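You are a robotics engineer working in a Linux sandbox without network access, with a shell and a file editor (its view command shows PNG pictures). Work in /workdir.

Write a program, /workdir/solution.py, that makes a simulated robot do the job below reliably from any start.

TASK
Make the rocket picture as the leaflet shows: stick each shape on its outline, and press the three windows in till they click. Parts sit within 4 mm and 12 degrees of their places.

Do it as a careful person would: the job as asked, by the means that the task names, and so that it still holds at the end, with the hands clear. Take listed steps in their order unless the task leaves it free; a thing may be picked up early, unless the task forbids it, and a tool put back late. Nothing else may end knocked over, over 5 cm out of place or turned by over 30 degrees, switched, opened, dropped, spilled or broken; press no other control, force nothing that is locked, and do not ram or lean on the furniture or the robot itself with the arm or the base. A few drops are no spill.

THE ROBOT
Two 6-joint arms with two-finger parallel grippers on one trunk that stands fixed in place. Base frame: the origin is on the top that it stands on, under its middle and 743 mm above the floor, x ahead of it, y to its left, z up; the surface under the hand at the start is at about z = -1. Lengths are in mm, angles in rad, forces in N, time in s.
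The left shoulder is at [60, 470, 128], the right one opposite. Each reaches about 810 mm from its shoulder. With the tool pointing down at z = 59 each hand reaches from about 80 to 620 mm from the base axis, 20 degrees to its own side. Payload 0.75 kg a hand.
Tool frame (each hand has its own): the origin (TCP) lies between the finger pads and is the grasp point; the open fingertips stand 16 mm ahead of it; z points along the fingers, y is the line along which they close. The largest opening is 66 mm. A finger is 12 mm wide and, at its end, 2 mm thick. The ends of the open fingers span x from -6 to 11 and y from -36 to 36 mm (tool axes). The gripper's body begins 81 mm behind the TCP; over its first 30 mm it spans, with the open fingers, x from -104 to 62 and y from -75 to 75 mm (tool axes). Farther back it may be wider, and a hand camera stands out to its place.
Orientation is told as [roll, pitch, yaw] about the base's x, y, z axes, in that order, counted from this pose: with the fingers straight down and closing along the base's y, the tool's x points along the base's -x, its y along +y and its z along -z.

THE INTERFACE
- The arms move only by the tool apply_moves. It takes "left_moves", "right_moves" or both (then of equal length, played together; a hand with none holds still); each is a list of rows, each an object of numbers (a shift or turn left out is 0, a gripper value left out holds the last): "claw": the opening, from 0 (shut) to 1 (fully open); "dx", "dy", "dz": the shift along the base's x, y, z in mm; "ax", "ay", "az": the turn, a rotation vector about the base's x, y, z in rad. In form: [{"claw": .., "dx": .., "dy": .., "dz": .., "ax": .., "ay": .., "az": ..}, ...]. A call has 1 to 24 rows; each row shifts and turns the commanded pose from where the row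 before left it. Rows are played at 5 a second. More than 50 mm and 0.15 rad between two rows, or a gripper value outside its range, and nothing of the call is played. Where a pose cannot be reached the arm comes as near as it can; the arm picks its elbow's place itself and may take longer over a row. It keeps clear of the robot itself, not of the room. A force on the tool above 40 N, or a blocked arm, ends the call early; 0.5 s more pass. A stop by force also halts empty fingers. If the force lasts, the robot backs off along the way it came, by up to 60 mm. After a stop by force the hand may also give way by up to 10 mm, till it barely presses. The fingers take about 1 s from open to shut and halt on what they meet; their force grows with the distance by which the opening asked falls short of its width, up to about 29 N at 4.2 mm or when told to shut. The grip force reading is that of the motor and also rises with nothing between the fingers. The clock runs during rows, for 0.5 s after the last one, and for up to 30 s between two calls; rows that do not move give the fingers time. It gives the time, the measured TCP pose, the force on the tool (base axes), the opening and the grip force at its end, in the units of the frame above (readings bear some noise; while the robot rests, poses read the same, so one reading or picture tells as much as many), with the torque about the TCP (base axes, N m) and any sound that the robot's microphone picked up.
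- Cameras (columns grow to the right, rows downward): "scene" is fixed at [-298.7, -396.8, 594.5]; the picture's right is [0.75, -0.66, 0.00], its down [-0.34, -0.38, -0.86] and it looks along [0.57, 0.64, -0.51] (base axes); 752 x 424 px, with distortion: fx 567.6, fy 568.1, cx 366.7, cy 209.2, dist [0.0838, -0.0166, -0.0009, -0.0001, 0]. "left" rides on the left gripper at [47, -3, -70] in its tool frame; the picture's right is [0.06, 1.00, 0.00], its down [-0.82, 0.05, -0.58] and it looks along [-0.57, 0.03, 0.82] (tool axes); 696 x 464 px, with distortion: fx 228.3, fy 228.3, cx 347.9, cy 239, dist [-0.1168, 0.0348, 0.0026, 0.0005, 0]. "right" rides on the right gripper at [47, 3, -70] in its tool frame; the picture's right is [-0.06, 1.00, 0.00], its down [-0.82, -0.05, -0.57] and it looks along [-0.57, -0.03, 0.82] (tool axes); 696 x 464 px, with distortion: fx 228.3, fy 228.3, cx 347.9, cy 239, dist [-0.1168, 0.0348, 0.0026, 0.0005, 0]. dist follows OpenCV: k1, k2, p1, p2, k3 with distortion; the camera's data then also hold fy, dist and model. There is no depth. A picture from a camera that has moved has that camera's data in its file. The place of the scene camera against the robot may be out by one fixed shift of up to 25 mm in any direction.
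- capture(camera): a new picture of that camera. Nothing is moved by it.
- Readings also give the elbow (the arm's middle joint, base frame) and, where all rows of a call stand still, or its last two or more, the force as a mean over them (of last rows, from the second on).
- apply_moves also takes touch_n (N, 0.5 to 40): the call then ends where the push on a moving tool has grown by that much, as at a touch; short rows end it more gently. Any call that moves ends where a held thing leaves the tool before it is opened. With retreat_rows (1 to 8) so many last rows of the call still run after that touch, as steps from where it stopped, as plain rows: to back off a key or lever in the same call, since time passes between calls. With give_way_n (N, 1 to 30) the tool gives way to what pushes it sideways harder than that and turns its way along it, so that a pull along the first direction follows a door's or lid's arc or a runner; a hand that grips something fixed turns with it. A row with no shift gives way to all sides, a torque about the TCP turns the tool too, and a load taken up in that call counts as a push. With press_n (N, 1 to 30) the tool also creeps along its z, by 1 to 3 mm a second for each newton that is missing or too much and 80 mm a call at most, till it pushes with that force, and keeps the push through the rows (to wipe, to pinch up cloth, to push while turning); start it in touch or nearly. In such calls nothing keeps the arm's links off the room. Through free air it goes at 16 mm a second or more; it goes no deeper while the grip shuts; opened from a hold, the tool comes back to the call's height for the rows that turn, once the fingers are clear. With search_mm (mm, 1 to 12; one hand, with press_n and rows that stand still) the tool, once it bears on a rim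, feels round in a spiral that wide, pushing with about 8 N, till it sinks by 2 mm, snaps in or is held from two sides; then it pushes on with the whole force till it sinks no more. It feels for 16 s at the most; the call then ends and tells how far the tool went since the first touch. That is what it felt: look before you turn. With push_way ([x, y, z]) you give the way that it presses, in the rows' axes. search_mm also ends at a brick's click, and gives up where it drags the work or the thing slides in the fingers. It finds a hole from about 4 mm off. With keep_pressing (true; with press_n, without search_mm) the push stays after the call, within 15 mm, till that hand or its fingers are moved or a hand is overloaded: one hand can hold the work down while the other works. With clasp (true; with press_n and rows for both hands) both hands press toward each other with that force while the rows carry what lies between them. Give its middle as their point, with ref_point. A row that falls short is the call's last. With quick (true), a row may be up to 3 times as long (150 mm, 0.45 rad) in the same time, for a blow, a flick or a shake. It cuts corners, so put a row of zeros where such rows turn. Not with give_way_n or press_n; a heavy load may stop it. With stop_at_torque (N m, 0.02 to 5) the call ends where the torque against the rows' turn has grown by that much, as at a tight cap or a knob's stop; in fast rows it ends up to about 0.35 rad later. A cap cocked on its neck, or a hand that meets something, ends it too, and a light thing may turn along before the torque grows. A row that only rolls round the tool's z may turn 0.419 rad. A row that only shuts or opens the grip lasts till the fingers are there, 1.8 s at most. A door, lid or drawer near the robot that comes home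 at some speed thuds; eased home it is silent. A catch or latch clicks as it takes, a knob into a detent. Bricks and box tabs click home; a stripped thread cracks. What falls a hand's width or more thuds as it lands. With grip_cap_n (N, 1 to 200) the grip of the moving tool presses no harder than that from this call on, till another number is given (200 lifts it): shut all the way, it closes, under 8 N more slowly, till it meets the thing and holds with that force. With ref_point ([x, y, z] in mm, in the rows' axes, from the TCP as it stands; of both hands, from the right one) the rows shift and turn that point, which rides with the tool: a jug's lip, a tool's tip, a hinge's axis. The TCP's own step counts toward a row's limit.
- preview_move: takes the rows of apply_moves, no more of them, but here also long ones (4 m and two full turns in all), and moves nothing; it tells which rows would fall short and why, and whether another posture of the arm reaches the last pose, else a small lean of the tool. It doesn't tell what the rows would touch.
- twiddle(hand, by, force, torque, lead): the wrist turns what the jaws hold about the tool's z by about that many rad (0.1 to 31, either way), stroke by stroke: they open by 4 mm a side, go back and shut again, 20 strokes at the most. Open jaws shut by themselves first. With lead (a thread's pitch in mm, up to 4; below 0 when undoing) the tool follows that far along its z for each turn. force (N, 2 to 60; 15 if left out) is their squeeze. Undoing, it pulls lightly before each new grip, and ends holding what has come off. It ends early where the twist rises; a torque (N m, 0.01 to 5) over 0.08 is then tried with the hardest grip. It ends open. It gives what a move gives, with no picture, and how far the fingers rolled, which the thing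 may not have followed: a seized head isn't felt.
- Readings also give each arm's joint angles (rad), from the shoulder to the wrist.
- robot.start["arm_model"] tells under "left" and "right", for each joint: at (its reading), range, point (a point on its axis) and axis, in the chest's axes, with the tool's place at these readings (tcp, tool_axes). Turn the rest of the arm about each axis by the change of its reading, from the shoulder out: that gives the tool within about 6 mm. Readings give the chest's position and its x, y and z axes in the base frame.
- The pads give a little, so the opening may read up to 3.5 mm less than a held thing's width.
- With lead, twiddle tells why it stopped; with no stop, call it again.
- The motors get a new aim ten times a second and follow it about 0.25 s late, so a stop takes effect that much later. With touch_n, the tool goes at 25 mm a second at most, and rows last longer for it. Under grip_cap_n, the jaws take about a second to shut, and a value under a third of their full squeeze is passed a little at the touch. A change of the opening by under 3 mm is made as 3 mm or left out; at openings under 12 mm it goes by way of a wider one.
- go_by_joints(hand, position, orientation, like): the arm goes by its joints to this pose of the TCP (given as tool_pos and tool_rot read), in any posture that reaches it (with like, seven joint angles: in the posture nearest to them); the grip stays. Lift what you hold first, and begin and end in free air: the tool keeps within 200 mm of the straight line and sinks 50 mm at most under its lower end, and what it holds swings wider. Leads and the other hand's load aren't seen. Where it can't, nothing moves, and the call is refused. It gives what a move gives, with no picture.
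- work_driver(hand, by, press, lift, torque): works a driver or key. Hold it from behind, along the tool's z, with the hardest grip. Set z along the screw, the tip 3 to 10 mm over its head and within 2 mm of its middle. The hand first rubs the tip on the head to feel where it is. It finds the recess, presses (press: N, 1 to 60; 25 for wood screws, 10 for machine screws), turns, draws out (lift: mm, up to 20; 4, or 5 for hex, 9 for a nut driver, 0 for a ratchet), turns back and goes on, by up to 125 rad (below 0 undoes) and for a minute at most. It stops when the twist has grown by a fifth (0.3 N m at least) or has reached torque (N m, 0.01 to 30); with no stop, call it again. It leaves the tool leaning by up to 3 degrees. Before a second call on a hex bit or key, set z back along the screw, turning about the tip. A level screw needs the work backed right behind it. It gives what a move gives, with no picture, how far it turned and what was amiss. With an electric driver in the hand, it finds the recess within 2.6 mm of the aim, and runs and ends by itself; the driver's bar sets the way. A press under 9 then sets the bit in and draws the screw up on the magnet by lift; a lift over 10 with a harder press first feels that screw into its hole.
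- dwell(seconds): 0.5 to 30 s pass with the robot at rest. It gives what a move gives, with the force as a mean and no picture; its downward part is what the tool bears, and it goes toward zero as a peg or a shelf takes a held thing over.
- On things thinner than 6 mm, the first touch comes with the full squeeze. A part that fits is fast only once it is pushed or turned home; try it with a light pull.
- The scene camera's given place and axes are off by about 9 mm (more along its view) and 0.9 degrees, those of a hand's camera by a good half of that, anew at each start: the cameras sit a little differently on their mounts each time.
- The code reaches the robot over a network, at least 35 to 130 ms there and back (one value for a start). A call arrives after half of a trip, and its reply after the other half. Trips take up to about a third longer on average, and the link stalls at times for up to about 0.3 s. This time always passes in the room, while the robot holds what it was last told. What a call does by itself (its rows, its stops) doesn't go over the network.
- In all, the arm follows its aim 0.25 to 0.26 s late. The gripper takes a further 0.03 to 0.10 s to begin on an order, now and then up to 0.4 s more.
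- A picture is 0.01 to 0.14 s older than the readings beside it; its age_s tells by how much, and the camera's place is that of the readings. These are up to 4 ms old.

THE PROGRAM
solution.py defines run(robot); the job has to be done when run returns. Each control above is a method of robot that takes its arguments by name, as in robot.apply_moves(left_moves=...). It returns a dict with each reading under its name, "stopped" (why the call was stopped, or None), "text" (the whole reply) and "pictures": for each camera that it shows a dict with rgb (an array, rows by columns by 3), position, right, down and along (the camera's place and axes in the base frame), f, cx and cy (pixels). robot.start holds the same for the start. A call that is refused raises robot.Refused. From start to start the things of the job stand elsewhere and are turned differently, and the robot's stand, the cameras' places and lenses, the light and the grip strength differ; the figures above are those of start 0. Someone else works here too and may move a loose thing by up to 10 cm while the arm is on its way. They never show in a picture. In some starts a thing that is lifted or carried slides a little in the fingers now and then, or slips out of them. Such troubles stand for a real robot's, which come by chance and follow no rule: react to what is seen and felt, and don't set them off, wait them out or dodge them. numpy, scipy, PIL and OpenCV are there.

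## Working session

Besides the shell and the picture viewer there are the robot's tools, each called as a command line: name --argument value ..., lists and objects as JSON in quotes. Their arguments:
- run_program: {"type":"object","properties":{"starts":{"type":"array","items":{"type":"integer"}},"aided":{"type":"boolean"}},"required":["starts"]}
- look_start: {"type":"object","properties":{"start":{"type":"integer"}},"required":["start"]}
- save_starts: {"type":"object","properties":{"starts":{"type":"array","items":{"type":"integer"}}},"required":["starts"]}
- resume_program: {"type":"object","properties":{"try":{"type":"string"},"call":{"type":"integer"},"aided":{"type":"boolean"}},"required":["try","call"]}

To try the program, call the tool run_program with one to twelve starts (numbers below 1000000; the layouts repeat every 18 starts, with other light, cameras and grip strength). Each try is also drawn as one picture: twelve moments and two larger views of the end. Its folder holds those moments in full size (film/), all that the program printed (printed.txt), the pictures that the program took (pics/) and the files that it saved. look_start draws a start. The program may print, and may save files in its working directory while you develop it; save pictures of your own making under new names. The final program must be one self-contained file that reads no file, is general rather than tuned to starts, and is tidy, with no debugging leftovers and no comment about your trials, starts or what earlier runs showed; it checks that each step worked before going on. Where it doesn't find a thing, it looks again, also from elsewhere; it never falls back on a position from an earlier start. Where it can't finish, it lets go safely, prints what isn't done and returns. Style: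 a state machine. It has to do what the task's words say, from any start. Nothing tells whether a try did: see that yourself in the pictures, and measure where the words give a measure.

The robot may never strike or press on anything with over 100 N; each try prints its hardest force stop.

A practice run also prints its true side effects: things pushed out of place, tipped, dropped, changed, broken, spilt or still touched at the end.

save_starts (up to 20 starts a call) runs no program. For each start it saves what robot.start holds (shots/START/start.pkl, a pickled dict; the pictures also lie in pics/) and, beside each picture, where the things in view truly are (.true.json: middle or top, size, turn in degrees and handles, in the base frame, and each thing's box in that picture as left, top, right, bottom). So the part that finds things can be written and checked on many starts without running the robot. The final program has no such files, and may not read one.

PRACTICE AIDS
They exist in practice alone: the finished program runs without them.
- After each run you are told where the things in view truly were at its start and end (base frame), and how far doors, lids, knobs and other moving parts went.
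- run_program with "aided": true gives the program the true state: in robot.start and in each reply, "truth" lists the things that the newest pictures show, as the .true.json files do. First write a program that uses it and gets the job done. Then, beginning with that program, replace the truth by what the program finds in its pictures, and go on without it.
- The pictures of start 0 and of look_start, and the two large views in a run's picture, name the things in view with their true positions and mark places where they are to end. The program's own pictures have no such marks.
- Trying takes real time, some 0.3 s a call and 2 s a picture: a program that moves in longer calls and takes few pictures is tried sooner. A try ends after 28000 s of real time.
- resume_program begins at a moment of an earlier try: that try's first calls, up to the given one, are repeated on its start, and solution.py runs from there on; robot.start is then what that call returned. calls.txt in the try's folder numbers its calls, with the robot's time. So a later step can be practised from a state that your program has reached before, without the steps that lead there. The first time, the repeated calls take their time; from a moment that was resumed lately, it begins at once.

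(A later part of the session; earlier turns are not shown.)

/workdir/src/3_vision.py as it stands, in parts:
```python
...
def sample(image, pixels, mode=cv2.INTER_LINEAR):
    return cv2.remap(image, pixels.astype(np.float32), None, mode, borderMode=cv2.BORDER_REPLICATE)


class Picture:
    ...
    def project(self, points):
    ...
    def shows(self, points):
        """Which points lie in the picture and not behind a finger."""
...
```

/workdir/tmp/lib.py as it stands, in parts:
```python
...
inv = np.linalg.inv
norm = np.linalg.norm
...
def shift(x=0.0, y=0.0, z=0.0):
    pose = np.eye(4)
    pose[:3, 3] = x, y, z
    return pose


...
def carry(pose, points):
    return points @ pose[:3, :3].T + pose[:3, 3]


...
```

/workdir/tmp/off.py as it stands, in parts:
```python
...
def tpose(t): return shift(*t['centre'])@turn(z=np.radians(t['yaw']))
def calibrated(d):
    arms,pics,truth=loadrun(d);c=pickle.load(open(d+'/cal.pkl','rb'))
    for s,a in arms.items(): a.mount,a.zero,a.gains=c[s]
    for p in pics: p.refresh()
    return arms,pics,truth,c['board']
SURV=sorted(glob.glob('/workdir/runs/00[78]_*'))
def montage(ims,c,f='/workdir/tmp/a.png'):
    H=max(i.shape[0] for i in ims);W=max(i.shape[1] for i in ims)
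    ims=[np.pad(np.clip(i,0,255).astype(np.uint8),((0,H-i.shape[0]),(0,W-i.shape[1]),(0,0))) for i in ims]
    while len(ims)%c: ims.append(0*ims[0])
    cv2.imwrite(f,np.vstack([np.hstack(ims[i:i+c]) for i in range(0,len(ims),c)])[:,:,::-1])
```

```bash
cd /workdir && cat src/1_geometry.py src/2_kit.py src/3_vision.py
```

```text
"""Builds the rocket picture: flames, body, windows, nose and stars, in the leaflet's order.

Lengths are in mm, angles in rad and forces in N. Poses are 4 x 4 matrices. The frame of a part has its
origin on the part's underside; the board's frame has its origin in the middle of the printed face.
"""
from dataclasses import dataclass, field

import cv2
import numpy as np
from scipy.optimize import least_squares
from scipy.spatial.transform import Rotation

inv = np.linalg.inv
norm = np.linalg.norm


# ---------------------------------------------------------------------------------------------- geometry

def shift(x=0.0, y=0.0, z=0.0):
    pose = np.eye(4)
    pose[:3, 3] = x, y, z
    return pose


def turn(x=0.0, y=0.0, z=0.0):
    """The pose that turns by this rotation vector."""
    pose = np.eye(4)
    pose[:3, :3] = cv2.Rodrigues(np.array([x, y, z], float))[0]
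    return pose


def pose_of(vector):
    return shift(*vector[:3]) @ turn(*vector[3:])


def vector_of(pose):
    return np.r_[pose[:3, 3], Rotation.from_matrix(pose[:3, :3]).as_rotvec()]


def step_between(start, end):
    """Shift and rotation vector, in base axes, that lead from one pose to another."""
    return np.r_[end[:3, 3] - start[:3, 3], Rotation.from_matrix(end[:3, :3] @ start[:3, :3].T).as_rotvec()]


def stepped(pose, step):
    moved = turn(*step[3:]) @ pose
    moved[:3, 3] = pose[:3, 3] + step[:3]
    return moved


def carry(pose, points):
    return points @ pose[:3, :3].T + pose[:3, 3]


def heading(pose):
    return np.arctan2(pose[1, 0] - pose[0, 1], pose[0, 0] + pose[1, 1])


def levelled(pose):
    return shift(*pose[:3, 3]) @ turn(z=heading(pose))


def slant(pose):
    return np.arccos(np.clip(pose[2, 2], -1, 1))


def wrapped(angle, period=2 * np.pi):
    return (angle + period / 2) % period - period / 2


def lifted(points, z=0.0):
    return np.column_stack([points, np.full(len(points), float(z))])


def apart(first, second):
    """Level distance between two poses."""
    return norm(first[:2, 3] - second[:2, 3])


def polygon_distance(polygon, points):
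    """Distance of each point from the polygon, below zero inside it."""
    edge = np.roll(polygon, -1, 0) - polygon
    rel = points[:, None, :2] - polygon
    along = np.clip((rel * edge).sum(2) / (edge * edge).sum(1), 0, 1)
    distance = norm(rel - along[..., None] * edge, axis=2).min(1)
    spans = (rel[..., 1] < 0) != (rel[..., 1] < edge[:, 1])
    beside = (edge[:, 0] * rel[..., 1] - edge[:, 1] * rel[..., 0]) * edge[:, 1] > 0
    return np.where((spans & beside).sum(1) % 2, -distance, distance)


def along_polygon(polygon, spacing, margin=0.0):
    """Points along the polygon's sides, that far from its corners, and the sides' directions there."""
    points, directions = [], []
    for start, end in zip(polygon, np.roll(polygon, -1, 0)):
        length = norm(end - start)
        used = max(length - 2 * margin, 0)
        count = max(1, round(used / spacing))
        for k in range(count):
            points.append((start + end) / 2 + (end - start) / length * used * ((k + 0.5) / count - 0.5))
            directions.append((end - start) / length)
    return np.array(points), np.array(directions)


def ring(radii, count):
    angles = np.pi / 2 + 2 * np.pi * np.arange(count) / count
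    return np.resize(radii, count)[:, None] * np.column_stack([np.cos(angles), np.sin(angles)])


def rectangle(width, length):
    return np.array([[-1, -1], [1, -1], [1, 1], [-1, 1]]) * [width / 2, length / 2]


# ----------------------------------------------------------------------------------------------- the kit

@dataclass(eq=False)
class Kind:
    """A sort of part: a prism that is gripped along its x axis."""
    name: str
    outline: np.ndarray
    symmetry: int
    hues: tuple = None
    height: float = 10.0
    grip_point: tuple = (0.0, 0.0, 2.5)
    grip_width: float = 0.0

    @property
    def radius(self):
        return norm(self.outline, axis=1).max()

    @property
    def tint(self):
        """Weights of red, green and blue that tell the part from anything grey."""
        if self.hues is None:
            return np.zeros(3)
        return 0.8 * np.cos(np.radians(np.mean(self.hues) - np.array([0, 120, 240])))


def star_kind(colour, hues):
    return Kind(f"{colour} star", ring([19, 9.6], 10) @ [[0, -1], [1, 0]], 5, hues,
                grip_point=(3.2, 0, 2.5), grip_width=31.7)


FLAME = Kind("flame", np.array([[-6.5, 26], [-6.5, -5.2], [0, -26], [6.5, -5.2], [6.5, 26]]), 1, (-2, 26),
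             grip_point=(0, 6, 2.5), grip_width=13)
BODY = Kind("body", rectangle(54, 120), 2, (44, 75), grip_width=54)
WINDOW = Kind("window", ring([12], 24), 24, height=13, grip_point=(0, 0, 7), grip_width=24)
NOSE = Kind("nose", np.array([[-27, -15.33], [27, -15.33], [0, 30.67]]), 1, (-2, 26),
            grip_point=(0, -15, 2.5), grip_width=54)
STARS = {star_kind("pink", (310, 357)): (70, -24), star_kind("green", (95, 170)): (-70, 12),
         star_kind("blue", (190, 220)): (68, 66), star_kind("gold", (30, 54)): (-68, 98)}
KINDS = [FLAME, BODY, WINDOW, NOSE, *STARS]

BOARD = rectangle(200, 270)
BOARD_THICKNESS = 4.0
MAT_THICKNESS = 1.6
OUTLINES = ([(FLAME, shift(x, -59) @ turn(z=np.radians(angle)) @ shift(y=-26))
             for x, angle in ((-9.5, -9), (9.5, 9), (-28.5, -27), (28.5, 27))]
            + [(BODY, shift(y=8)), (NOSE, shift(y=85.33))]
            + [(kind, shift(*place) @ turn(z=np.pi / 2)) for kind, place in STARS.items()])
SOCKETS = (-36.0, 0.0, 36.0)
SOCKET_RADIUS = 12.3
SOCKET_DEPTH = 5.0


# ------------------------------------------------------------------------------------------------ vision

BRIGHTER = np.full(3, 0.58)

# A finger's blade and root as half-spaces (a, b, c, d) with a x + b y + c z <= d, in tool axes with y counted
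# outward from the inner face of the fingertip, and the edges that outline the blade in the hand's camera.
FINGER_SOLIDS = [np.array([[0, 0, 1, 16.4], [1, 0, 0.21, 12.0], [-1, 0, 0.362, 7.8], [0, -1, -0.101, -1.3],
                           [0, 1, 0.42, 9.8]]),
                 np.array([[0, 0, 1, -26], [1, 0, 0.21, 12.5], [-1, 0, 0, 40], [0, -1, 0, -5], [0, 1, 0, 42]])]
FINGER_EDGES = np.array([[[14.0, 14.0, -12], [8.6, 3.2, 14]], [[6.0, 0, 16], [0.5, 0, 16]],
                         [[-2.3, 0.2, 14], [-22.5, 5.9, -42]]])


def camera_pose(data):
    left, _, right = np.linalg.svd(np.array([data["right"], data["down"], data["along"]]).T)
    pose = shift(*data["position"])
    pose[:3, :3] = left @ right
    return pose


def sample(image, pixels, mode=cv2.INTER_LINEAR):
    return cv2.remap(image, pixels.astype(np.float32), None, mode, borderMode=cv2.BORDER_REPLICATE)


class Picture:
    """A picture of a hand's camera, with the state of the arm when it was taken."""

    def __init__(self, data, arm):
        self.data, self.arm = data, arm
        self.raw = cv2.GaussianBlur(np.asarray(data["rgb"], np.float32), (0, 0), 0.7)
        self.read_joints = arm.inverse(camera_pose(data) @ inv(arm.drawn_mount))
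        self.opening = float(arm.read("opening"))
        self.refresh()

    def refresh(self):
        """Takes over the arm's present calibration."""
        self.rgb = self.raw * self.arm.gains
        self.tool = self.arm.forward(self.read_joints + self.arm.zero)
        self.camera = self.tool @ self.arm.mount

    def project(self, points):
        local = (points - self.camera[:3, 3]) @ self.camera[:3, :3]
        depth = np.maximum(local[..., 2], 1e-3)
        x, y = np.clip(local[..., 0] / depth, -3, 3), np.clip(local[..., 1] / depth, -3, 3)
        k1, k2, p1, p2, k3 = self.data.get("dist", np.zeros(5))
        square = x * x + y * y
        radial = 1 + square * (k1 + square * (k2 + square * k3))
        across = x * radial + 2 * p1 * x * y + p2 * (square + 2 * x * x)
        down = y * radial + 2 * p2 * x * y + p1 * (square + 2 * y * y)
        return np.stack([self.data["f"] * across + self.data["cx"],
                         self.data.get("fy", self.data["f"]) * down + self.data["cy"]], -1)

    def frames(self, pixels):
        return ((pixels > 3) & (pixels < np.array(self.raw.shape[1::-1]) - 4)).all(-1)

    def shows(self, points):
        """Which points lie in the picture and not behind a finger."""
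        shown = self.frames(self.project(points))
        rays = carry(inv(self.tool), points[shown]) - self.arm.mount[:3, 3]
        free = np.ones(len(rays), bool)
        for mirror in ([1, 1, 1], [1, -1, 1]):
            eye = self.arm.mount[:3, 3] * mirror - [0, self.opening / 2, 0]
            for solid in FINGER_SOLIDS:
                rate = solid[:, :3] @ (rays * mirror).T + 1e-9
                crossing = (solid[:, 3] - solid[:, :3] @ eye)[:, None] / rate
                free &= np.where(rate < 0, crossing, 0).max(0) >= np.where(rate > 0, crossing, 1).min(0)
        shown[shown] = free
        return shown

    def from_above(self, grid):
        """The picture as it lies on the grid's plane, and where it shows that plane."""
        return sample(self.rgb, self.project(grid.points)), self.shows(grid.points)


class Grid:
    """A level raster: its columns run along x and its rows along y."""

    def __init__(self, low, high, z, cell):
        self.low, self.cell = np.array(low, float), cell
        x, y = np.meshgrid(np.arange(low[0], high[0], cell), np.arange(low[1], high[1], cell))
        self.points = np.stack([x, y, np.full(x.shape, float(z))], -1)

    def place(self, cells):
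        return self.low + np.array(cells) * self.cell


def table_grid(z, cell):
    return Grid((-100, -520), (640, 720), z, cell)


def coloured(rgb, hues, saturation=0.33, value=45):
    hsv = cv2.cvtColor(rgb, cv2.COLOR_RGB2HSV)
    return ((hsv[..., 0] - hues[0]) % 360 < hues[1] - hues[0]) & (hsv[..., 1] > saturation) & (hsv[..., 2] > value)


def marks(points, directions, tint=(0, 0, 0), line=False):
    """Rows of features to look for: point, direction, tint, and whether it is a thin line or an edge.

    An edge has more of the tint on its left as the camera sees it; without a tint any change of colour counts.
    """
    return np.column_stack([points, directions, np.tile([*tint, line], (len(points), 1))])


def moved_marks(pose, rows):
    return np.column_stack([carry(pose, rows[:, :3]), rows[:, 3:6] @ pose[:3, :3].T, rows[:, 6:]])


def behind_prism(kind, pose, eye, points, margin):
    """Which points a part at this pose hides from the eye."""
    eye, points = carry(inv(pose), eye), carry(inv(pose), points)
    hidden = np.zeros(len(points), bool)
    for z in np.linspace(0, kind.height, 4):
        crossing = points + (eye - points) * ((z - points[:, 2:]) / (eye[2] - points[:, 2:]))
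        near = (points[:, 2] < z + 0.5) & (norm(crossing[:, :2], axis=1) < kind.radius + margin)
        hidden[near] |= polygon_distance(kind.outline, crossing[near]) < margin
    return hidden


def part_marks(picture, kind, pose):
    """The edges of a part that face the camera, in the part's frame."""
    eye = carry(inv(pose), picture.camera[:3, 3])
    flat, ways = along_polygon(kind.outline, 2, {BODY: 5, WINDOW: 0}.get(kind, 1.5))
    top, bottom, directions = lifted(flat, kind.height), lifted(flat), lifted(ways)
    facing = ((eye[:2] - flat) * ways[:, ::-1] * [1, -1]).sum(1) > 0
    pixels = picture.project(carry(pose, top))
    along = picture.project(carry(pose, top + directions)) - pixels
    wall = picture.project(carry(pose, bottom)) - pixels
    wide = abs(along[:, 0] * wall[:, 1] - along[:, 1] * wall[:, 0]) > 3 * norm(along, axis=1)
    open_foot = facing & ~behind_prism(kind, np.eye(4), eye, bottom, -0.2)
    rows = [marks(top[~facing], directions[~facing], kind.tint),
            marks(top[facing & wide], directions[facing & wide], BRIGHTER),
            marks(bottom[open_foot], directions[open_foot], kind.tint)]
    return np.vstack(rows)


def board_marks():
    rows = []
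    for kind, place in OUTLINES:
        flat, ways = along_polygon(kind.outline, 2.5, 5 if kind is BODY else 2)
        rows.append(moved_marks(place, marks(lifted(flat), lifted(ways), BRIGHTER, line=True)))
    rows = np.vstack(rows)
    seam = (abs(rows[:, 1] - 69) < 2) & (abs(rows[:, 0]) < 28)
    return rows[~seam]


PRINT_MARKS = board_marks()


@dataclass
class Fit:
    """Where a thing was found, how many of its features in view lie there, and their share."""
    pose: np.ndarray
    count: int = 0
    share: float = 0.0
    misfit: float = np.inf
    information: np.ndarray = None


def find_marks(picture, rows, reach):
    """Looks for features across their direction. Gives which were found, where, and the normals."""
    pixels = picture.project(rows[:, :3])
    along = picture.project(rows[:, :3] + 0.2 * rows[:, 3:6]) - pixels
    normals = along[:, ::-1] * [-1, 1] / (norm(along, axis=1, keepdims=True) + 1e-9)
    offsets = np.arange(-reach - 3, reach + 3.1, 0.5)
    spots = pixels[:, None] + offsets[:, None] * normals[:, None]
    side = normals[:, None, ::-1] * [-1, 1]
    profile = (sample(picture.rgb, spots + side, cv2.INTER_CUBIC) + sample(picture.rgb, spots - side, cv2.INTER_CUBIC)) / 2
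    tint, line = rows[:, None, 6:9], rows[:, 9:] > 0
    fall = profile[:, 3:-7] - profile[:, 7:-3]
    level = (profile * tint).sum(2)
    ridge = level[:, 5:-5] - (level[:, :-10] + level[:, 10:]) / 2
    strength = np.where(line, ridge, np.where(tint.any(2), (fall * tint).sum(2), norm(fall, axis=2)))
    before, peak, after = strength[:, :-2], strength[:, 1:-1], strength[:, 2:]
    offsets = offsets[6:-6]
    lopsided = line & (abs(level[:, :-10] - level[:, 10:]) > 1.5 * ridge)[:, 1:-1]
    merit = np.where((peak >= before) & (peak > after) & (peak > np.where(line, 9, 5)) & ~lopsided,
                     np.sqrt(abs(peak)) * np.exp(-(offsets / reach) ** 2), 0)
    best = np.arange(len(rows)), merit.argmax(1)
    bend = np.maximum(2 * peak[best] - before[best] - after[best], 1e-6)
    distance = offsets[best[1]] + 0.25 * (after[best] - before[best]) / bend
    return merit[best] > 0, pixels + normals * distance[:, None], normals


def fit_pose(picture, marks_at, guess, spread, reaches=(6, 4, 3, 2), pivot=np.eye(4), others=(), masked=True):
    """Moves a pose until its features lie on those of the picture.

    spread is how far the guess may be off (shift and turn, in the axes of the pivot, which rides on the thing);
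    others are the kinds and poses of parts that may hide it.
    """
    prior = np.diag(1 / np.square(spread))
    probes = np.array([0.01, 0.01, 0.01, 1e-4, 1e-4, 1e-4])
    change, back = np.zeros(6), inv(pivot)

    def pose_at(vector):
        return guess @ pivot @ pose_of(vector) @ back

    for reach in reaches:
        local = marks_at(pose_at(change))
        rows = moved_marks(pose_at(change), local)
        shown = picture.shows(rows[:, :3]) if masked else picture.frames(picture.project(rows[:, :3]))
        for kind, pose in others:
            shown &= ~behind_prism(kind, pose, picture.camera[:3, 3], rows[:, :3], 2.5)
        if shown.sum() < 8:
            return Fit(guess)
        found, spots, normals = find_marks(picture, rows[shown], reach)
        if found.sum() < 8:
            return Fit(guess)
        points, spots, normals = local[shown][found, :3], spots[found], normals[found]
        gaps = np.array([((spots - picture.project(carry(pose_at(change + probe), points))) * normals).sum(1)
                         for probe in (np.zeros(6), *np.diag(probes))])
        slopes, gap = (gaps[0] - gaps[1:]).T / probes, gaps[0]
        for scale in reach * np.array([0.6, 0.4, 0.3, 0.25, 0.25]):
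            weights = 1 / (1 + (gap / scale) ** 2) ** 2 / (0.6 * reach) ** 2
            information = slopes.T @ (slopes * weights[:, None])
            step = np.linalg.solve(information + prior, slopes.T @ (weights * gaps[0]) - prior @ change)
            gap = gaps[0] - slopes @ step
        change = change + step
    close = int((abs(gap) < 1).sum())
    return Fit(pose_at(change), close, close / shown.sum(), np.mean(np.minimum(gap ** 2, 0.5)), information)


def fit_mount(pictures):
    """The camera's pose in the tool's frame, from the outline of the open fingers in several pictures."""
    picture = Picture(pictures[0].data, pictures[0].arm)
    brightest = np.max([each.rgb.max(2) for each in pictures], 0)
    picture.rgb = np.dstack([brightest] * 3)
    rows = []
    for side in (1, -1):
        for start, end in (FINGER_EDGES + [0, picture.opening / 2, 0]) * [1, side, 1]:
            count = round(norm(end - start) / 3) + 6
            way = (end - start) / norm(end - start) * side
            rows.append(marks(np.linspace(start, end, count), np.tile(way, (count, 1)), -BRIGHTER))
    rows = np.vstack(rows)
    shifts = np.mgrid[-21:22:1.5, -18:19:1.5, -21:22:1.5].reshape(3, -1).T
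    pixels = picture.project(carry(picture.tool, rows[:, :3] + shifts[:, None]))
    along = picture.project(carry(picture.tool, rows[:, :3] + rows[:, 3:6] + shifts[:, None])) - pixels
    outward = 5 * along[..., ::-1] * [-1, 1] / norm(along, axis=2, keepdims=True).clip(1e-9)
    level = np.log(cv2.GaussianBlur(brightest, (0, 0), 2) + 10)
    contrast = (sample(level, pixels + outward) - sample(level, pixels - outward)).clip(-0.8, 0.8).mean(1)
    fit = fit_pose(picture, lambda pose: rows, picture.tool @ shift(*shifts[contrast.argmax()]),
                   [5, 5, 5, 0.008, 0.008, 0.008], (10, 6, 4, 2, 2), picture.arm.mount, masked=False)
    return inv(fit.pose) @ picture.camera, fit.share


def grey_gains(pictures):
    """Gains for red, green and blue that make the table grey."""
    grid = Grid((20, -330), (430, 480), 0, 5)
    colours = np.vstack([rgb[shown] for rgb, shown in (picture.from_above(grid) for picture in pictures)])
    pale = colours[(colours.min(1) > 0.6 * colours.max(1)) & (colours.max(1) < 250)]
    table = np.median(pale[pale.mean(1) > 0.7 * np.percentile(pale.mean(1), 90)], 0)
    return table.mean() / table


def search_board(picture, z):
    """Finds the board anywhere in a picture by its print, even where the camera's pose is some degrees off."""
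    grey = picture.rgb.mean(2)
    ground = cv2.morphologyEx(grey, cv2.MORPH_OPEN, np.ones((7, 7)))
    lines = np.clip((grey - ground - 6) / 15, 0, 1) * (cv2.dilate(ground, np.ones((7, 7))) < 125)
    grid = table_grid(z, 1.5)
    plan = sample(lines.astype(np.float32), picture.project(grid.points)) * picture.shows(grid.points)
    plan = cv2.GaussianBlur(plan, (0, 0), 2)[::2, ::2]
    half, matches = 45, []
    for angle in np.radians(np.arange(0, 360, 4)):
        cells = np.round(carry(turn(z=angle), PRINT_MARKS[:, :3])[:, :2] / 3).astype(int) + half
        pattern = np.zeros((2 * half + 1, 2 * half + 1), np.float32)
        np.add.at(pattern, (cells[:, 1], cells[:, 0]), 1)
        pattern = cv2.GaussianBlur(pattern, (0, 0), 1) - cv2.GaussianBlur(pattern, (0, 0), 4)
        _, score, _, cell = cv2.minMaxLoc(cv2.filter2D(plan, -1, pattern, borderType=cv2.BORDER_CONSTANT))
        matches.append((score, angle, *grid.place(2 * np.array(cell))))
    fits = [fit_pose(picture, lambda pose: PRINT_MARKS, shift(x, y, z) @ turn(z=angle),
                     [30, 30, 25, 0.08, 0.08, 0.1], (10, 8, 6, 4, 3, 2, 2))
            for _, angle, x, y in sorted(matches, reverse=True)[:4]]
    return max(fits, key=lambda fit: fit.count)


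def calibrate(arms, sightings):
    """Sets the joints' zeros so that all sightings agree on one level board. Gives its pose and the misfits.

    A sighting is a picture, the board's pose in that camera, and the information on that pose.
    """
    floor = np.diag(np.square([0.8, 0.8, 1.0, 0.003, 0.003, 0.002]))
    whiteners = [np.linalg.cholesky(inv(floor + inv(information) / 2)).T for _, _, information in sightings]
    zero_spread = np.tile(np.radians([1, 1, 1, 2.5, 2.5, 2.5]), len(arms))

    def board_of(values):
        return shift(*values[:3]) @ turn(z=values[3])

    def misfits(values):
        zeros = dict(zip(arms, values[4:].reshape(-1, 6)))
        return np.array([whitener @ vector_of(
            inv(picture.arm.forward(picture.read_joints + zeros[picture.arm]) @ picture.arm.mount @ seen)
            @ board_of(values)) for (picture, seen, _), whitener in zip(sightings, whiteners)])

    last = sightings[-1][0].camera @ sightings[-1][1]
    values = np.concatenate([last[:3, 3], [heading(last)], *[arm.zero for arm in arms]])
    for loss in ("linear", "cauchy"):
        values = least_squares(lambda v: np.r_[misfits(v).ravel(), v[4:] / zero_spread, v[2] / 5], values,
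                               x_scale="jac", loss=loss, f_scale=3, max_nfev=30).x
    for arm, zero in zip(arms, values[4:].reshape(-1, 6)):
        arm.zero = zero
    return board_of(values), norm(misfits(values), axis=1)
```

```bash
cd /workdir && cat src/4_arm.py src/dev.py tmp/e4.py tmp/off.py
```

```text
# -------------------------------------------------------------------------------------------------- arms

DOWN = np.diag([-1.0, 1.0, -1.0, 1.0])
FULL_OPENING = 66.0
TOOL_IN_WRIST = np.array([[0.0, 0, 1], [0, 1, 0], [-1, 0, 0]])
ROW_KEYS = ("dx", "dy", "dz", "ax", "ay", "az")
ROWS_PER_CALL = 24


class Blocked(Exception):
    """A move ended early."""


class Arm:
    """One arm: its kinematics, its calibration, and moves that allow for sag and friction."""

    def __init__(self, robot, side):
        self.robot, self.side = robot, side
        self.sign = 1 if side == "left" else -1
        model = robot.start["arm_model"][side]
        points = np.array(model["point"])
        self.shoulder = points[1] + [0, 0, robot.start["chest position"][2]]
        self.upper, self.fore = norm(points[3] - points[1]), norm(points[5] - points[3])
        self.hand = norm(model["tcp"] - points[5])
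        self.reply = robot.start
        self.aim = self.reading()
        self.drawn_mount = inv(self.reading()) @ camera_pose(robot.start["pictures"][side])
        self.mount = self.drawn_mount
        self.zero = np.zeros(6)
        self.gains = np.ones(3, np.float32)
        self.home = shift(330, 430 * self.sign, 170) @ DOWN

    def chain(self, joints):
        """The tool's pose, a point on each joint's axis, and the axes."""
        frame, point, points, axes = np.eye(3), self.shoulder, [], []
        for angle, axis, length in zip(joints, (2, 1, 1, 0, 1, 0), (0, self.upper, self.fore, 0, 0, self.hand)):
            points.append(point)
            axes.append(frame[:, axis])
            frame = frame @ cv2.Rodrigues(np.eye(3)[axis] * angle)[0]
            point = point + length * frame[:, 0]
        pose = shift(*point)
        pose[:3, :3] = frame @ TOOL_IN_WRIST
        return pose, np.array(points), np.array(axes)

    def forward(self, joints):
        return self.chain(joints)[0]

    def jacobian(self, joints):
        pose, points, axes = self.chain(joints)
        return np.vstack([np.cross(axes, pose[:3, 3] - points).T, axes.T])

    def inverse(self, pose):
        """Joint angles with the elbow up; for a pose out of reach the arm is stretched toward it."""
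        wrist = pose[:3, 3] - self.hand * pose[:3, 2] - self.shoulder
        cosine = np.clip((wrist @ wrist - self.upper ** 2 - self.fore ** 2) / (2 * self.upper * self.fore), -1, 1)
        waist, elbow = np.arctan2(wrist[1], wrist[0]), np.arccos(cosine)
        shoulder = (-np.arctan2(wrist[2], norm(wrist[:2]))
                    - np.arctan2(self.fore * np.sin(elbow), self.upper + self.fore * cosine))
        rest = (turn(z=waist) @ turn(y=shoulder + elbow))[:3, :3].T @ pose[:3, :3] @ TOOL_IN_WRIST.T
        return np.array([waist, shoulder, elbow, np.arctan2(rest[1, 0], -rest[2, 0]),
                         np.arccos(np.clip(rest[0, 0], -1, 1)), np.arctan2(rest[0, 1], rest[0, 2])])

    def read(self, name):
        return np.array(self.reply[f"{self.side}_{name}"])

    def reading(self):
        pose = shift(*self.read("tool_pos"))
        pose[:3, :3] = Rotation.from_euler("xyz", self.read("tool_rot")).as_matrix()
        return pose @ DOWN

    def joints(self):
        return self.inverse(self.reading()) + self.zero

    def pose(self):
        return self.forward(self.joints())

    def lag(self, joints, way):
        """How far the motors' aim has to lead joints that move this way (-1 to 1 each)."""
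        reach = self.upper * np.cos(joints[1]) + self.fore * np.cos(joints[1] + joints[2]) - 200
        sag = np.array([0, -5.5 - 0.058 * reach, -8.5, 0, -1, 0])
        friction = np.array([5.3, 6.5 + 0.025 * reach, 5.5, 1.5, 2.5, 4])
        return (sag + friction * way) / 1000

    def rows(self, aims):
        return [dict(zip(ROW_KEYS, map(float, step_between(start, end))))
                for start, end in zip([self.aim] + aims, aims)]

    def play(self, aims, opening=None, **options):
        """Sends the commanded poses, one a row."""
        for first in range(0, len(aims), ROWS_PER_CALL):
            batch = aims[first:first + ROWS_PER_CALL]
            rows = self.rows(batch)
            if opening is not None:
                rows[0]["claw"] = float(np.clip(opening / FULL_OPENING, 0, 1))
            self.reply = self.robot.apply_moves(**{f"{self.side}_moves": rows}, **options)
            self.aim = batch[-1]
            if self.reply["stopped"]:
                self.aim = self.reading()
                raise Blocked(self.reply["stopped"])

    def follow(self, goals, speed=35.0, opening=None):
        """Goes through the joint angles at up to that many mm a row, and eases into the last."""
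        aims, start = [], self.joints()
        for goal in goals:
            change = goal - start
            rates = [self.jacobian(start + change * share) @ change for share in (0, 0.5, 1)]
            count = int(max(max(norm(rate[:3]) / speed, norm(rate[3:]) / 0.12) for rate in rates)) + 1
            shares = list(np.arange(1, count + 1) / count)
            if goal is goals[-1]:
                shares[-1:] = 1 - 0.4 / count, 1 - 0.12 / count, 1, 1
            for share in shares:
                joints = start + change * share
                aims.append(self.forward(joints - self.zero + self.lag(joints, np.tanh(change / 0.003))))
            start = goal
        aims.append(self.forward(start - self.zero + self.lag(start, 0)))
        self.play(self.in_small_steps(aims), opening)

    def in_small_steps(self, aims):
        steps = []
        for start, end in zip([self.aim] + aims, aims):
            step = step_between(start, end)
            count = int(max(norm(step[:3]) / 48, norm(step[3:]) / 0.145)) + 1
            steps += [stepped(start, step * (k + 1) / count) for k in range(count)]
        return steps

    def anchor(self):
        """Commands the pose that is read, so that the commanded pose is known. Needs free air."""
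        pose = self.reading()
        self.reply = self.robot.go_by_joints(hand=self.side, position=self.read("tool_pos").tolist(),
                                             orientation=self.read("tool_rot").tolist())
        self.aim = pose




# ---- dev wrapper
import pickle as _pk, threading as _th, os as _os, time as _tm, traceback as _tb
np.set_printoptions(precision=2, suppress=True, linewidth=200)
class _Rec:
    def __init__(s, robot):
        s._r = robot; s.start = robot.start; s.Refused = robot.Refused; s.n = 0
        s.log = [dict(n=0, call='start', kw={}, r=s._strip(robot.start))]
    def _strip(s, r):
        r = dict(r); r.pop('text', None)
        r['pictures'] = {c: {k: v for k, v in p.items() if k != 'rgb'} for c, p in r.get('pictures', {}).items()}
        return r
    def __getattr__(s, name):
        def f(**kw):
            r = getattr(s._r, name)(**kw); s.n += 1
            s.log.append(dict(n=s.n, call=name, kw=kw, r=s._strip(r)))
            for c, p in r.get('pictures', {}).items():
                p['n'] = s.n; s.log[-1]['png'] = cv2.imencode('.png', p['rgb'])[1]
            return r
        return f
_run = run
_f = None
def dbg(*a):
    print(f'[{REC.n}]', *a, file=_f, flush=True)
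def run(robot):
    global REC, _f
    import _thread
    for sec, fn in ((LIMIT, _thread.interrupt_main), (LIMIT + 60, lambda: _os._exit(1))):
        t = _th.Timer(sec, fn); t.daemon = True; t.start()
    REC = _Rec(robot); _f = open('dbg.txt', 'w'); t0 = _tm.time()
    try: _run(REC)
    except BaseException: print(_tb.format_exc()[-900:])
    finally:
        dbg('real', round(_tm.time() - t0), 'cpu', round(_tm.process_time())); _pk.dump(REC.log, open('log.pkl', 'wb'))
LIMIT = globals().get('LIMIT', 1500)
LIMIT=200
def run(robot):
    arms=[Arm(robot,s) for s in ('left','right')]
    B=[t for t in robot.start['truth'] if t['name']=='picture board'][0];c=np.array(B['centre'])
    for a in arms: a.anchor()
    arms[1].follow([arms[1].inverse(arms[1].home)])
    for a in arms:
        s=a.sign
        P=[shift(380,330*s,240)@turn(y=-.15),shift(270,230*s,240),shift(150,170*s,220)@turn(y=.3)]
        out=c-a.shoulder;out[2]=0;d=norm(out);out/=d;ang=np.arctan2(out[1],out[0])
        for r,z,yaw in((470,400,0),(530,330,ang),(390,350,ang+1.3*s)):
            r=min(r,d+60);p=a.shoulder+out*r;p[2]=z;lean=min(np.arctan2(d-r,z)*.8,.5)
            P.append(shift(*p)@turn(*(np.cross(out,[0,0,1])*lean))@turn(z=yaw)@shift(z=-a.hand))
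        for p in P:
            q=a.inverse(p@DOWN);a.follow([q]);robot.capture(camera=a.side);dbg(q,step_between(p@DOWN,a.pose())*[1,1,1,57,57,57])
        a.follow([a.inverse(a.home)]);robot.capture(camera=a.side)
import sys,glob,pickle,time;sys.path.insert(0,'/workdir/tmp')
exec(compile(''.join(open(f).read() for f in sorted(glob.glob('/workdir/src/[1-9]*.py'))),'/workdir/tmp/lib.py','exec'))
np.set_printoptions(precision=2,suppress=True,linewidth=200)
class Fake:
    def __init__(s,start): s.start=start
def loadlog(d):
    log=pickle.load(open(d+'/log.pkl','rb'))
    for l in log:
        if 'png' in l:
            for p in l['r']['pictures'].values(): p['rgb']=cv2.imdecode(l['png'],1);p['n']=l['n']
    return log
def loadrun(d):
    log=loadlog(d);rb=Fake(log[0]['r']);arms={s:Arm(rb,s) for s in('left','right')};pics=[];truth={}
    for l in log:
        for t in l['r'].get('truth',[]): truth[(t['name'],round(t['centre'][0]/4),round(t['centre'][1]/4))]=t
        if 'left_tool_pos' in l['r']:
            for a in arms.values(): a.reply=l['r']
        if l['call']=='capture' and l['kw']['camera']!='scene':
            c=l['kw']['camera'];pics.append(Picture(l['r']['pictures'][c],arms[c]))
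    return arms,pics,list(truth.values())
def tpose(t): return shift(*t['centre'])@turn(z=np.radians(t['yaw']))
def calibrated(d):
    arms,pics,truth=loadrun(d);c=pickle.load(open(d+'/cal.pkl','rb'))
    for s,a in arms.items(): a.mount,a.zero,a.gains=c[s]
    for p in pics: p.refresh()
    return arms,pics,truth,c['board']
SURV=sorted(glob.glob('/workdir/runs/00[78]_*'))
def montage(ims,c,f='/workdir/tmp/a.png'):
    H=max(i.shape[0] for i in ims);W=max(i.shape[1] for i in ims)
    ims=[np.pad(np.clip(i,0,255).astype(np.uint8),((0,H-i.shape[0]),(0,W-i.shape[1]),(0,0))) for i in ims]
    while len(ims)%c: ims.append(0*ims[0])
    cv2.imwrite(f,np.vstack([np.hstack(ims[i:i+c]) for i in range(0,len(ims),c)])[:,:,::-1])
```

```bash
cd /workdir && ls runs | head -60; ls tmp; cat tmp/c1.py; cat tmp/geo.py; cat tmp/mo.py; head -60 tmp/all.txt
```

```text
002_start7
003_start7
004_start14
004_start7
005_start11
006_start1
006_start11
006_start13
007_start18
008_start19
008_start20
008_start21
008_start24
008_start25
008_start26
008_start28
008_start32
008_start33
008_start34
008_start35
008_start36
a.png
a.py
all.txt
b.py
b2.py
b3.py
b4.py
b5.py
board.npy
c1.py
claw14.pkl
claw7.pkl
e1.py
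e2.py
e3.py
e4.py
f1.py
fing.pkl
geo.py
lay.png
lay.py
lib.py
m_left0.png
m_left1.png
m_left2.png
m_right0.png
m_right1.png
m_right2.png
m_scene0.png
m_scene1.png
m_scene2.png
mo.py
mont.py
off.py
p14.pkl
p7.pkl
plot.py
polys.pkl
q14.pkl
q7.pkl
tr0.py
from off import *
for d in SURV:
    t0=time.time();arms,pics,truth=loadrun(d);B=tpose([t for t in truth if t['name']=='picture board'][0])@shift(z=2);sg=[];o=''
    for a in arms.values():
        P=[p for p in pics if p.arm is a];a.mount,sh=fit_mount(P[:3]);a.gains=grey_gains(P[:3])
        o+=f"\n   {step_between(a.drawn_mount,a.mount)*[1,1,1,57,57,57]} {sh:.2f} g{a.gains} "
        for p in P:
            p.refresh();f=search_board(p,0);o+=f' {f.count}/{f.share:.1f}'
            if f.count>90 and f.share>.6: sg.append((p,inv(p.camera)@f.pose,f.information))
    b,m=calibrate(list(arms.values()),sg)
    print(d[-2:],'board err',step_between(B,b)[[0,1,2,5]]*[1,1,1,57],'misfit',m.round(1),round(time.time()-t0),o)
    pickle.dump(dict({s:(a.mount,a.zero,a.gains) for s,a in arms.items()},board=b),open(d+'/cal.pkl','wb'))
import pickle,numpy as np,cv2,json,glob
def things(s):
    seen={}
    for f in glob.glob(f'/workdir/shots/{s}/pics/*.true.json'):
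        for t in json.load(open(f))['things']:
            seen[(t['name'],tuple(t['centre']))]=t
    return list(seen.values())
def load(s): return pickle.load(open(f'/workdir/shots/{s}/start.pkl','rb'))
def proj(p,P):
    R=np.array([p['right'],p['down'],p['along']]);q=(P-np.array(p['position']))@R.T
    x=q[...,0]/q[...,2];y=q[...,1]/q[...,2];k1,k2,p1,p2,k3=p.get('dist',[0]*5);r=x*x+y*y
    g=1+k1*r+k2*r*r+k3*r**3
    return np.stack([p['f']*(x*g+2*p1*x*y+p2*(r+2*x*x))+p['cx'],p.get('fy',p['f'])*(y*g+p1*(r+2*y*y)+2*p2*x*y)+p['cy']],-1)
import sys,cv2,numpy as np
# usage: mo.py cols scale files...
c=int(sys.argv[1]);sc=float(sys.argv[2]);ims=[]
for f in sys.argv[3:]:
    im=cv2.imread(f);im=cv2.resize(im,None,fx=sc,fy=sc,interpolation=cv2.INTER_AREA if sc<1 else cv2.INTER_CUBIC)
    cv2.putText(im,f.split('/')[-1][:-4],(3,14),0,0.45,(0,255,0),1);ims.append(im)
H=max(i.shape[0] for i in ims);W=max(i.shape[1] for i in ims)
ims=[np.pad(i,((0,H-i.shape[0]),(0,W-i.shape[1]),(0,0))) for i in ims]
while len(ims)%c: ims.append(0*ims[0])
cv2.imwrite('/workdir/tmp/a.png',np.vstack([np.hstack(ims[i:i+c]) for i in range(0,len(ims),c)]))
0 [315.6, 358.7, 262.5] [349.4, -37.5, 201.5] [-0.1, 0.2, 128.1] [-298.7 -396.8  594.5] [60.0, 470.0, -48.0] [60.0, -470.0, -48.0]
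    flame shape [90.0, 27.0, 2.0] [13.0, 52.0, 10.0] -136.0 0 [-3.0, 7.0] {}
    flame shape [189.0, 193.0, 2.0] [13.0, 52.0, 10.0] 14.0 0 [-3.0, 7.0] {}
    flame shape [193.0, -18.0, 4.0] [13.0, 52.0, 10.0] 127.0 3 [-3.0, 10.0] {}
    flame shape [266.0, 408.0, 4.0] [13.0, 52.0, 10.0] -37.0 0 [-1.0, 9.0] {}
    letter tile [237.0, -211.0, 24.0] [32.0, 8.0, 44.0] -94.0 0 [2.0, 46.0] {}
    letter tile [322.0, -217.0, 24.0] [32.0, 8.0, 44.0] -94.0 0 [2.0, 46.0] {}
    nose cone [455.0, -9.0, 4.0] [54.0, 46.0, 10.0] -115.0 0 [-1.0, 9.0] {}
    picture board [360.0, 184.0, 1.0] [200.0, 270.0, 4.0] -94.0 0 [-1.0, 3.0] {}
    rocket body [367.0, 362.0, 4.0] [54.0, 120.0, 10.0] -60.0 0 [-1.0, 9.0] {}
    star shape [82.0, 127.0, 2.0] [36.0, 34.0, 10.0] 25.0 0 [-3.0, 7.0] {}
    star shape [335.0, -48.0, 4.0] [36.0, 34.0, 10.0] 81.0 0 [-1.0, 9.0] {}
    star shape [458.0, 561.0, 2.0] [36.0, 34.0, 10.0] -80.0 0 [-3.0, 7.0] {}
    star shape [486.0, 411.0, 4.0] [36.0, 34.0, 10.0] 127.0 0 [-1.0, 9.0] {}
    window disc [315.0, 45.0, 5.0] [24.0, 24.0, 13.0] 25.0 0 [-1.0, 12.0] {}
    window disc [339.0, -164.0, 4.0] [24.0, 24.0, 13.0] 89.0 0 [-3.0, 10.0] {}
    window disc [394.0, -105.0, 5.0] [24.0, 24.0, 13.0] 16.0 0 [-1.0, 12.0] {}
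1 [388.4, 150.2, 197.7] [311.8, -165.6, 261.0] [0.1, -0.0, 128.1] [-201.1  516.1  579. ] [60.0, 470.0, -48.0] [60.0, -470.0, -48.0]
    flame shape [62.0, 94.0, -2.0] [13.0, 52.0, 10.0] 102.0 0 [-7.0, 3.0] {}
    flame shape [299.0, -323.0, -1.0] [13.0, 52.0, 10.0] 14.0 2 [-7.0, 5.0] {}
    flame shape [324.0, -162.0, 0.0] [13.0, 52.0, 10.0] 160.0 0 [-5.0, 5.0] {}
    flame shape [473.0, 174.0, 0.0] [13.0, 52.0, 10.0] -13.0 0 [-5.0, 5.0] {}
    leaflet [624.0, -44.0, 126.0] [420.0, 193.0, 265.0] -94.0 0 [-7.0, 259.0] {}
    letter tile [301.0, -398.0, 20.0] [32.0, 8.0, 44.0] -96.0 0 [-2.0, 42.0] {}
    nose cone [428.0, -254.0, 0.0] [54.0, 46.0, 10.0] 138.0 0 [-5.0, 5.0] {}
    picture board [356.0, 1.0, -3.0] [200.0, 270.0, 4.0] -96.0 0 [-5.0, -1.0] {}
    rocket body [248.0, 293.0, 0.0] [54.0, 120.0, 10.0] -125.0 0 [-5.0, 5.0] {}
    star shape [146.0, 37.0, -2.0] [36.0, 34.0, 10.0] -26.0 0 [-7.0, 3.0] {}
    star shape [289.0, -240.0, 0.0] [36.0, 34.0, 10.0] -92.0 0 [-5.0, 5.0] {}
    star shape [350.0, 145.0, 0.0] [36.0, 34.0, 10.0] 84.0 0 [-5.0, 5.0] {}
    star shape [379.0, -166.0, 0.0] [36.0, 34.0, 10.0] -139.0 0 [-5.0, 5.0] {}
    window disc [155.0, -30.0, 0.0] [24.0, 24.0, 13.0] -83.0 0 [-7.0, 6.0] {}
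    window disc [234.0, -158.0, 1.0] [24.0, 24.0, 13.0] -167.0 0 [-5.0, 8.0] {}
    window disc [435.0, -168.0, 1.0] [24.0, 24.0, 13.0] -27.0 0 [-5.0, 8.0] {}
2 [347.5, 60.4, 233.0] [277.3, -220.7, 324.6] [0.2, 0.0, 128.0] [-156.  -433.1  834.5] [60.0, 470.0, -48.0] [60.0, -470.0, -48.0]
    flame shape [71.0, -113.0, 2.0] [13.0, 52.0, 10.0] -128.0 0 [-3.0, 7.0] {}
    flame shape [167.0, 160.0, 2.0] [13.0, 52.0, 10.0] 92.0 0 [-3.0, 7.0] {}
    flame shape [362.0, 292.0, 3.0] [13.0, 52.0, 10.0] -100.0 0 [-2.0, 8.0] {}
    flame shape [499.0, 171.0, 3.0] [13.0, 52.0, 10.0] 165.0 0 [-2.0, 8.0] {}
    leaflet [613.0, 5.0, 129.0] [420.0, 193.0, 265.0] -96.0 0 [-3.0, 262.0] {}
    letter tile [289.0, -387.0, 24.0] [32.0, 8.0, 44.0] -96.0 0 [2.0, 46.0] {}
    nose cone [349.0, -240.0, 3.0] [54.0, 46.0, 10.0] 56.0 0 [-2.0, 8.0] {}
    picture board [347.0, 19.0, 0.0] [200.0, 270.0, 4.0] -95.0 0 [-2.0, 2.0] {}
    rocket body [361.0, 203.0, 3.0] [54.0, 120.0, 10.0] -7.0 0 [-2.0, 8.0] {}
    star shape [149.0, -131.0, 2.0] [36.0, 34.0, 10.0] -178.0 0 [-3.0, 7.0] {}
    star shape [160.0, 280.0, 2.0] [36.0, 34.0, 10.0] -94.0 0 [-3.0, 7.0] {}
    star shape [267.0, -156.0, 3.0] [36.0, 34.0, 10.0] 134.0 0 [-2.0, 8.0] {}
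    star shape [472.0, 268.0, 3.0] [36.0, 34.0, 10.0] -94.0 0 [-2.0, 8.0] {}
    window disc [173.0, 89.0, 3.0] [24.0, 24.0, 13.0] -79.0 0 [-3.0, 10.0] {}
    window disc [191.0, -318.0, 3.0] [24.0, 24.0, 13.0] 153.0 0 [-3.0, 10.0] {}
    window disc [427.0, -159.0, 5.0] [24.0, 24.0, 13.0] 94.0 0 [-2.0, 11.0] {}
3 [317.9, 421.4, 254.1] [287.0, -6.8, 195.7] [0.0, -0.1, 128.0] [-353.5  370.4  816.8] [60.0, 470.0, -48.0] [60.0, -470.0, -48.0]
    flame shape [19.0, 141.0, -3.0] [13.0, 52.0, 10.0] 123.0 0 [-8.0, 2.0] {}
    flame shape [147.0, 352.0, -1.0] [13.0, 52.0, 10.0] 149.0 0 [-6.0, 4.0] {}
    flame shape [150.0, -30.0, -1.0] [13.0, 52.0, 10.0] 26.0 0 [-6.0, 4.0] {}
    flame shape [285.0, 435.0, -1.0] [13.0, 52.0, 10.0] 83.0 0 [-6.0, 4.0] {}
    letter tile [241.0, -275.0, 19.0] [32.0, 8.0, 44.0] -78.0 0 [-3.0, 41.0] {}
    letter tile [324.0, -258.0, 19.0] [32.0, 8.0, 44.0] -78.0 0 [-3.0, 41.0] {}
    nose cone [355.0, -114.0, -1.0] [54.0, 46.0, 10.0] 36.0 0 [-6.0, 4.0] {}
    picture board [253.0, 139.0, -4.0] [200.0, 270.0, 4.0] -78.0 0 [-6.0, -2.0] {}
```

View /workdir/start0/pics/000_scene.png

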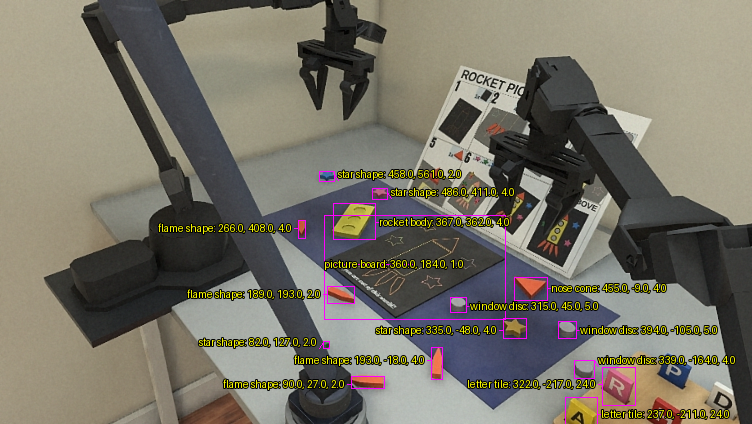

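```bash
cd /workdir/tmp && cat > d0.py <<'E'
from off import *
arms,pics,truth,board=calibrated(SURV[int(sys.argv[1])])
montage([cv2.resize(p.rgb,None,fx=.6,fy=.6,interpolation=cv2.INTER_AREA) for p in pics],4)
E
timeout 100 python3 d0.py 0
```

```text
(no output)
```

View /workdir/tmp/a.png

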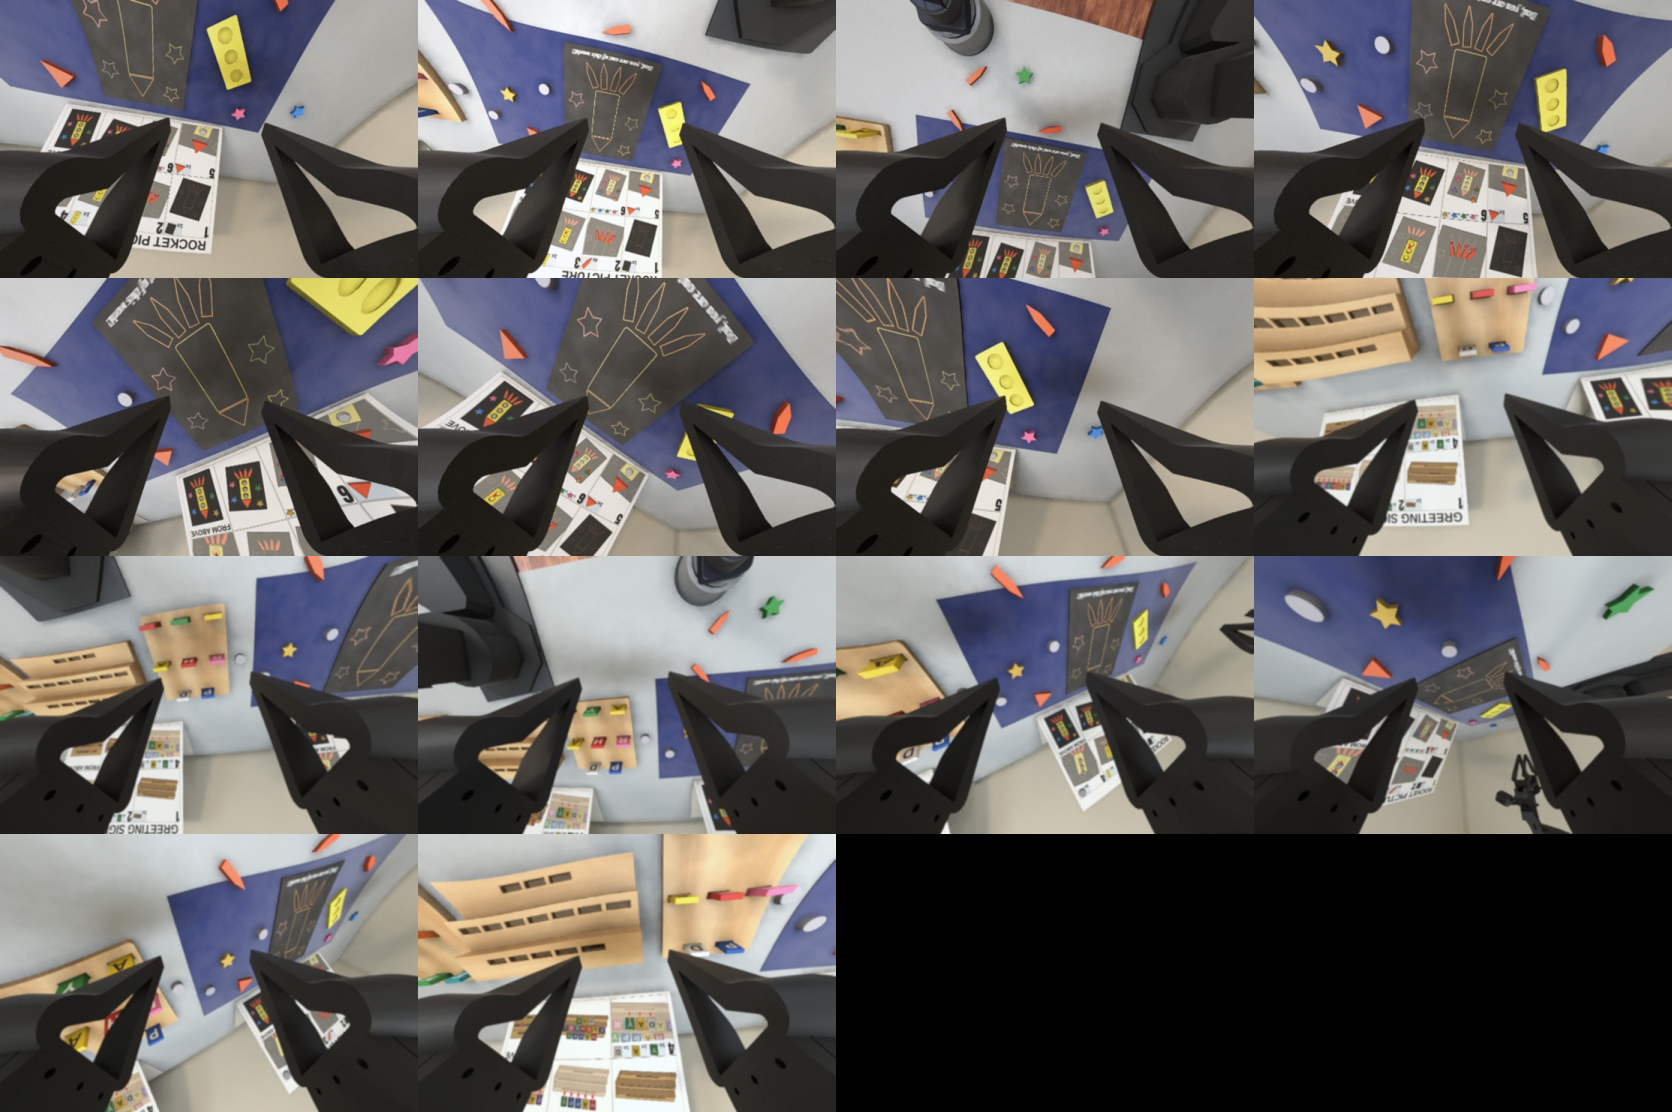

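```bash
cd /workdir/tmp && cat >> off.py <<'E'
def gauge(truth,board):
    B=tpose([t for t in truth if t['name']=='picture board'][0])@shift(z=2);return board@inv(B)
E
cat > d1.py <<'E'
from off import *
from collections import defaultdict
S=defaultdict(list);crops=[]
for d in SURV:
    arms,pics,truth,board=calibrated(d);G=gauge(truth,board)
    for t in truth:
        if t['name'] in('picture board','leaflet'):continue
        P=G@tpose(t)@shift(z=t['size'][2]/2 if t['name']!='letter tile' else 15)
        if t['name']=='rocket body':P=P@shift(x=20)
        for p in pics:
            c=P[None,:3,3]
            if p.shows(c)[0] and norm(c-p.camera[:3,3])<380:
                px=p.project(c);rgb=sample(p.rgb,px[None])[0,0];h=cv2.cvtColor(rgb[None,None],cv2.COLOR_RGB2HSV)[0,0]
                n=t['name']
                if n=='star shape': n+=' '+('gold' if 15<h[0]<70 else 'green' if 70<=h[0]<180 else 'blue' if 180<=h[0]<270 else 'pink')
                S[n].append(np.r_[(h[0]+70)%360-70,h[1]*100,h[2]])
                if n=='window disc' and t['centre'][2]-6.5<[u for u in truth if u['name']=='picture board'][0]['centre'][2]-3:
                    x,y=px[0].astype(int);cr=p.rgb[max(y-30,0):y+30,max(x-30,0):x+30];crops.append(cv2.resize(cr,None,fx=2.5,fy=2.5,interpolation=cv2.INTER_CUBIC))
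    for p in pics:
        c=carry(board,np.array([[115,-60,-4.],[-115,0,-4]]))
        for k in c:
            if p.shows(k[None])[0]:
                rgb=sample(p.rgb,p.project(k[None])[None]);h=cv2.cvtColor(rgb,cv2.COLOR_RGB2HSV)[0,0];S['mat'].append(np.r_[h[0],h[1]*100,h[2]])
for n,v in S.items():
    print(n,len(v),*np.percentile(v,[2,10,50,90,98],axis=0).T.round(0).astype(int))
montage(crops[:50],10)
E
timeout 200 python3 d1.py
```

```text
rocket body 65 [52 54 56 61 61] [41 45 57 62 64] [216 223 245 253 262]
nose cone 57 [13 13 15 18 19] [47 51 60 65 70] [215 228 246 255 261]
flame shape 157 [13 13 14 16 18] [46 52 63 70 72] [211 227 246 253 261]
star shape gold 71 [40 41 43 46 51] [46 48 54 57 59] [179 193 225 250 255]
star shape blue 38 [210 211 212 213 213] [56 59 61 63 63] [169 188 227 251 258]
star shape green 40 [120 123 126 128 128] [44 45 46 47 48] [122 134 167 190 209]
star shape pink 37 [-29 -26 -22 -19 -19] [39 42 47 50 50] [201 212 232 251 257]
window disc 164 [-61 -24 260 279 287] [3 3 4 5 9] [154 174 203 229 246]
letter tile 172 [-27 -20  33 211 226] [ 5 26 50 67 74] [115 141 193 242 251]
letter stand 4 [34 34 35 36 36] [31 33 37 38 38] [101 120 184 208 212]
mat 218 [228 232 234 236 237] [26 32 40 44 45] [ 70  86 120 146 162]
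```

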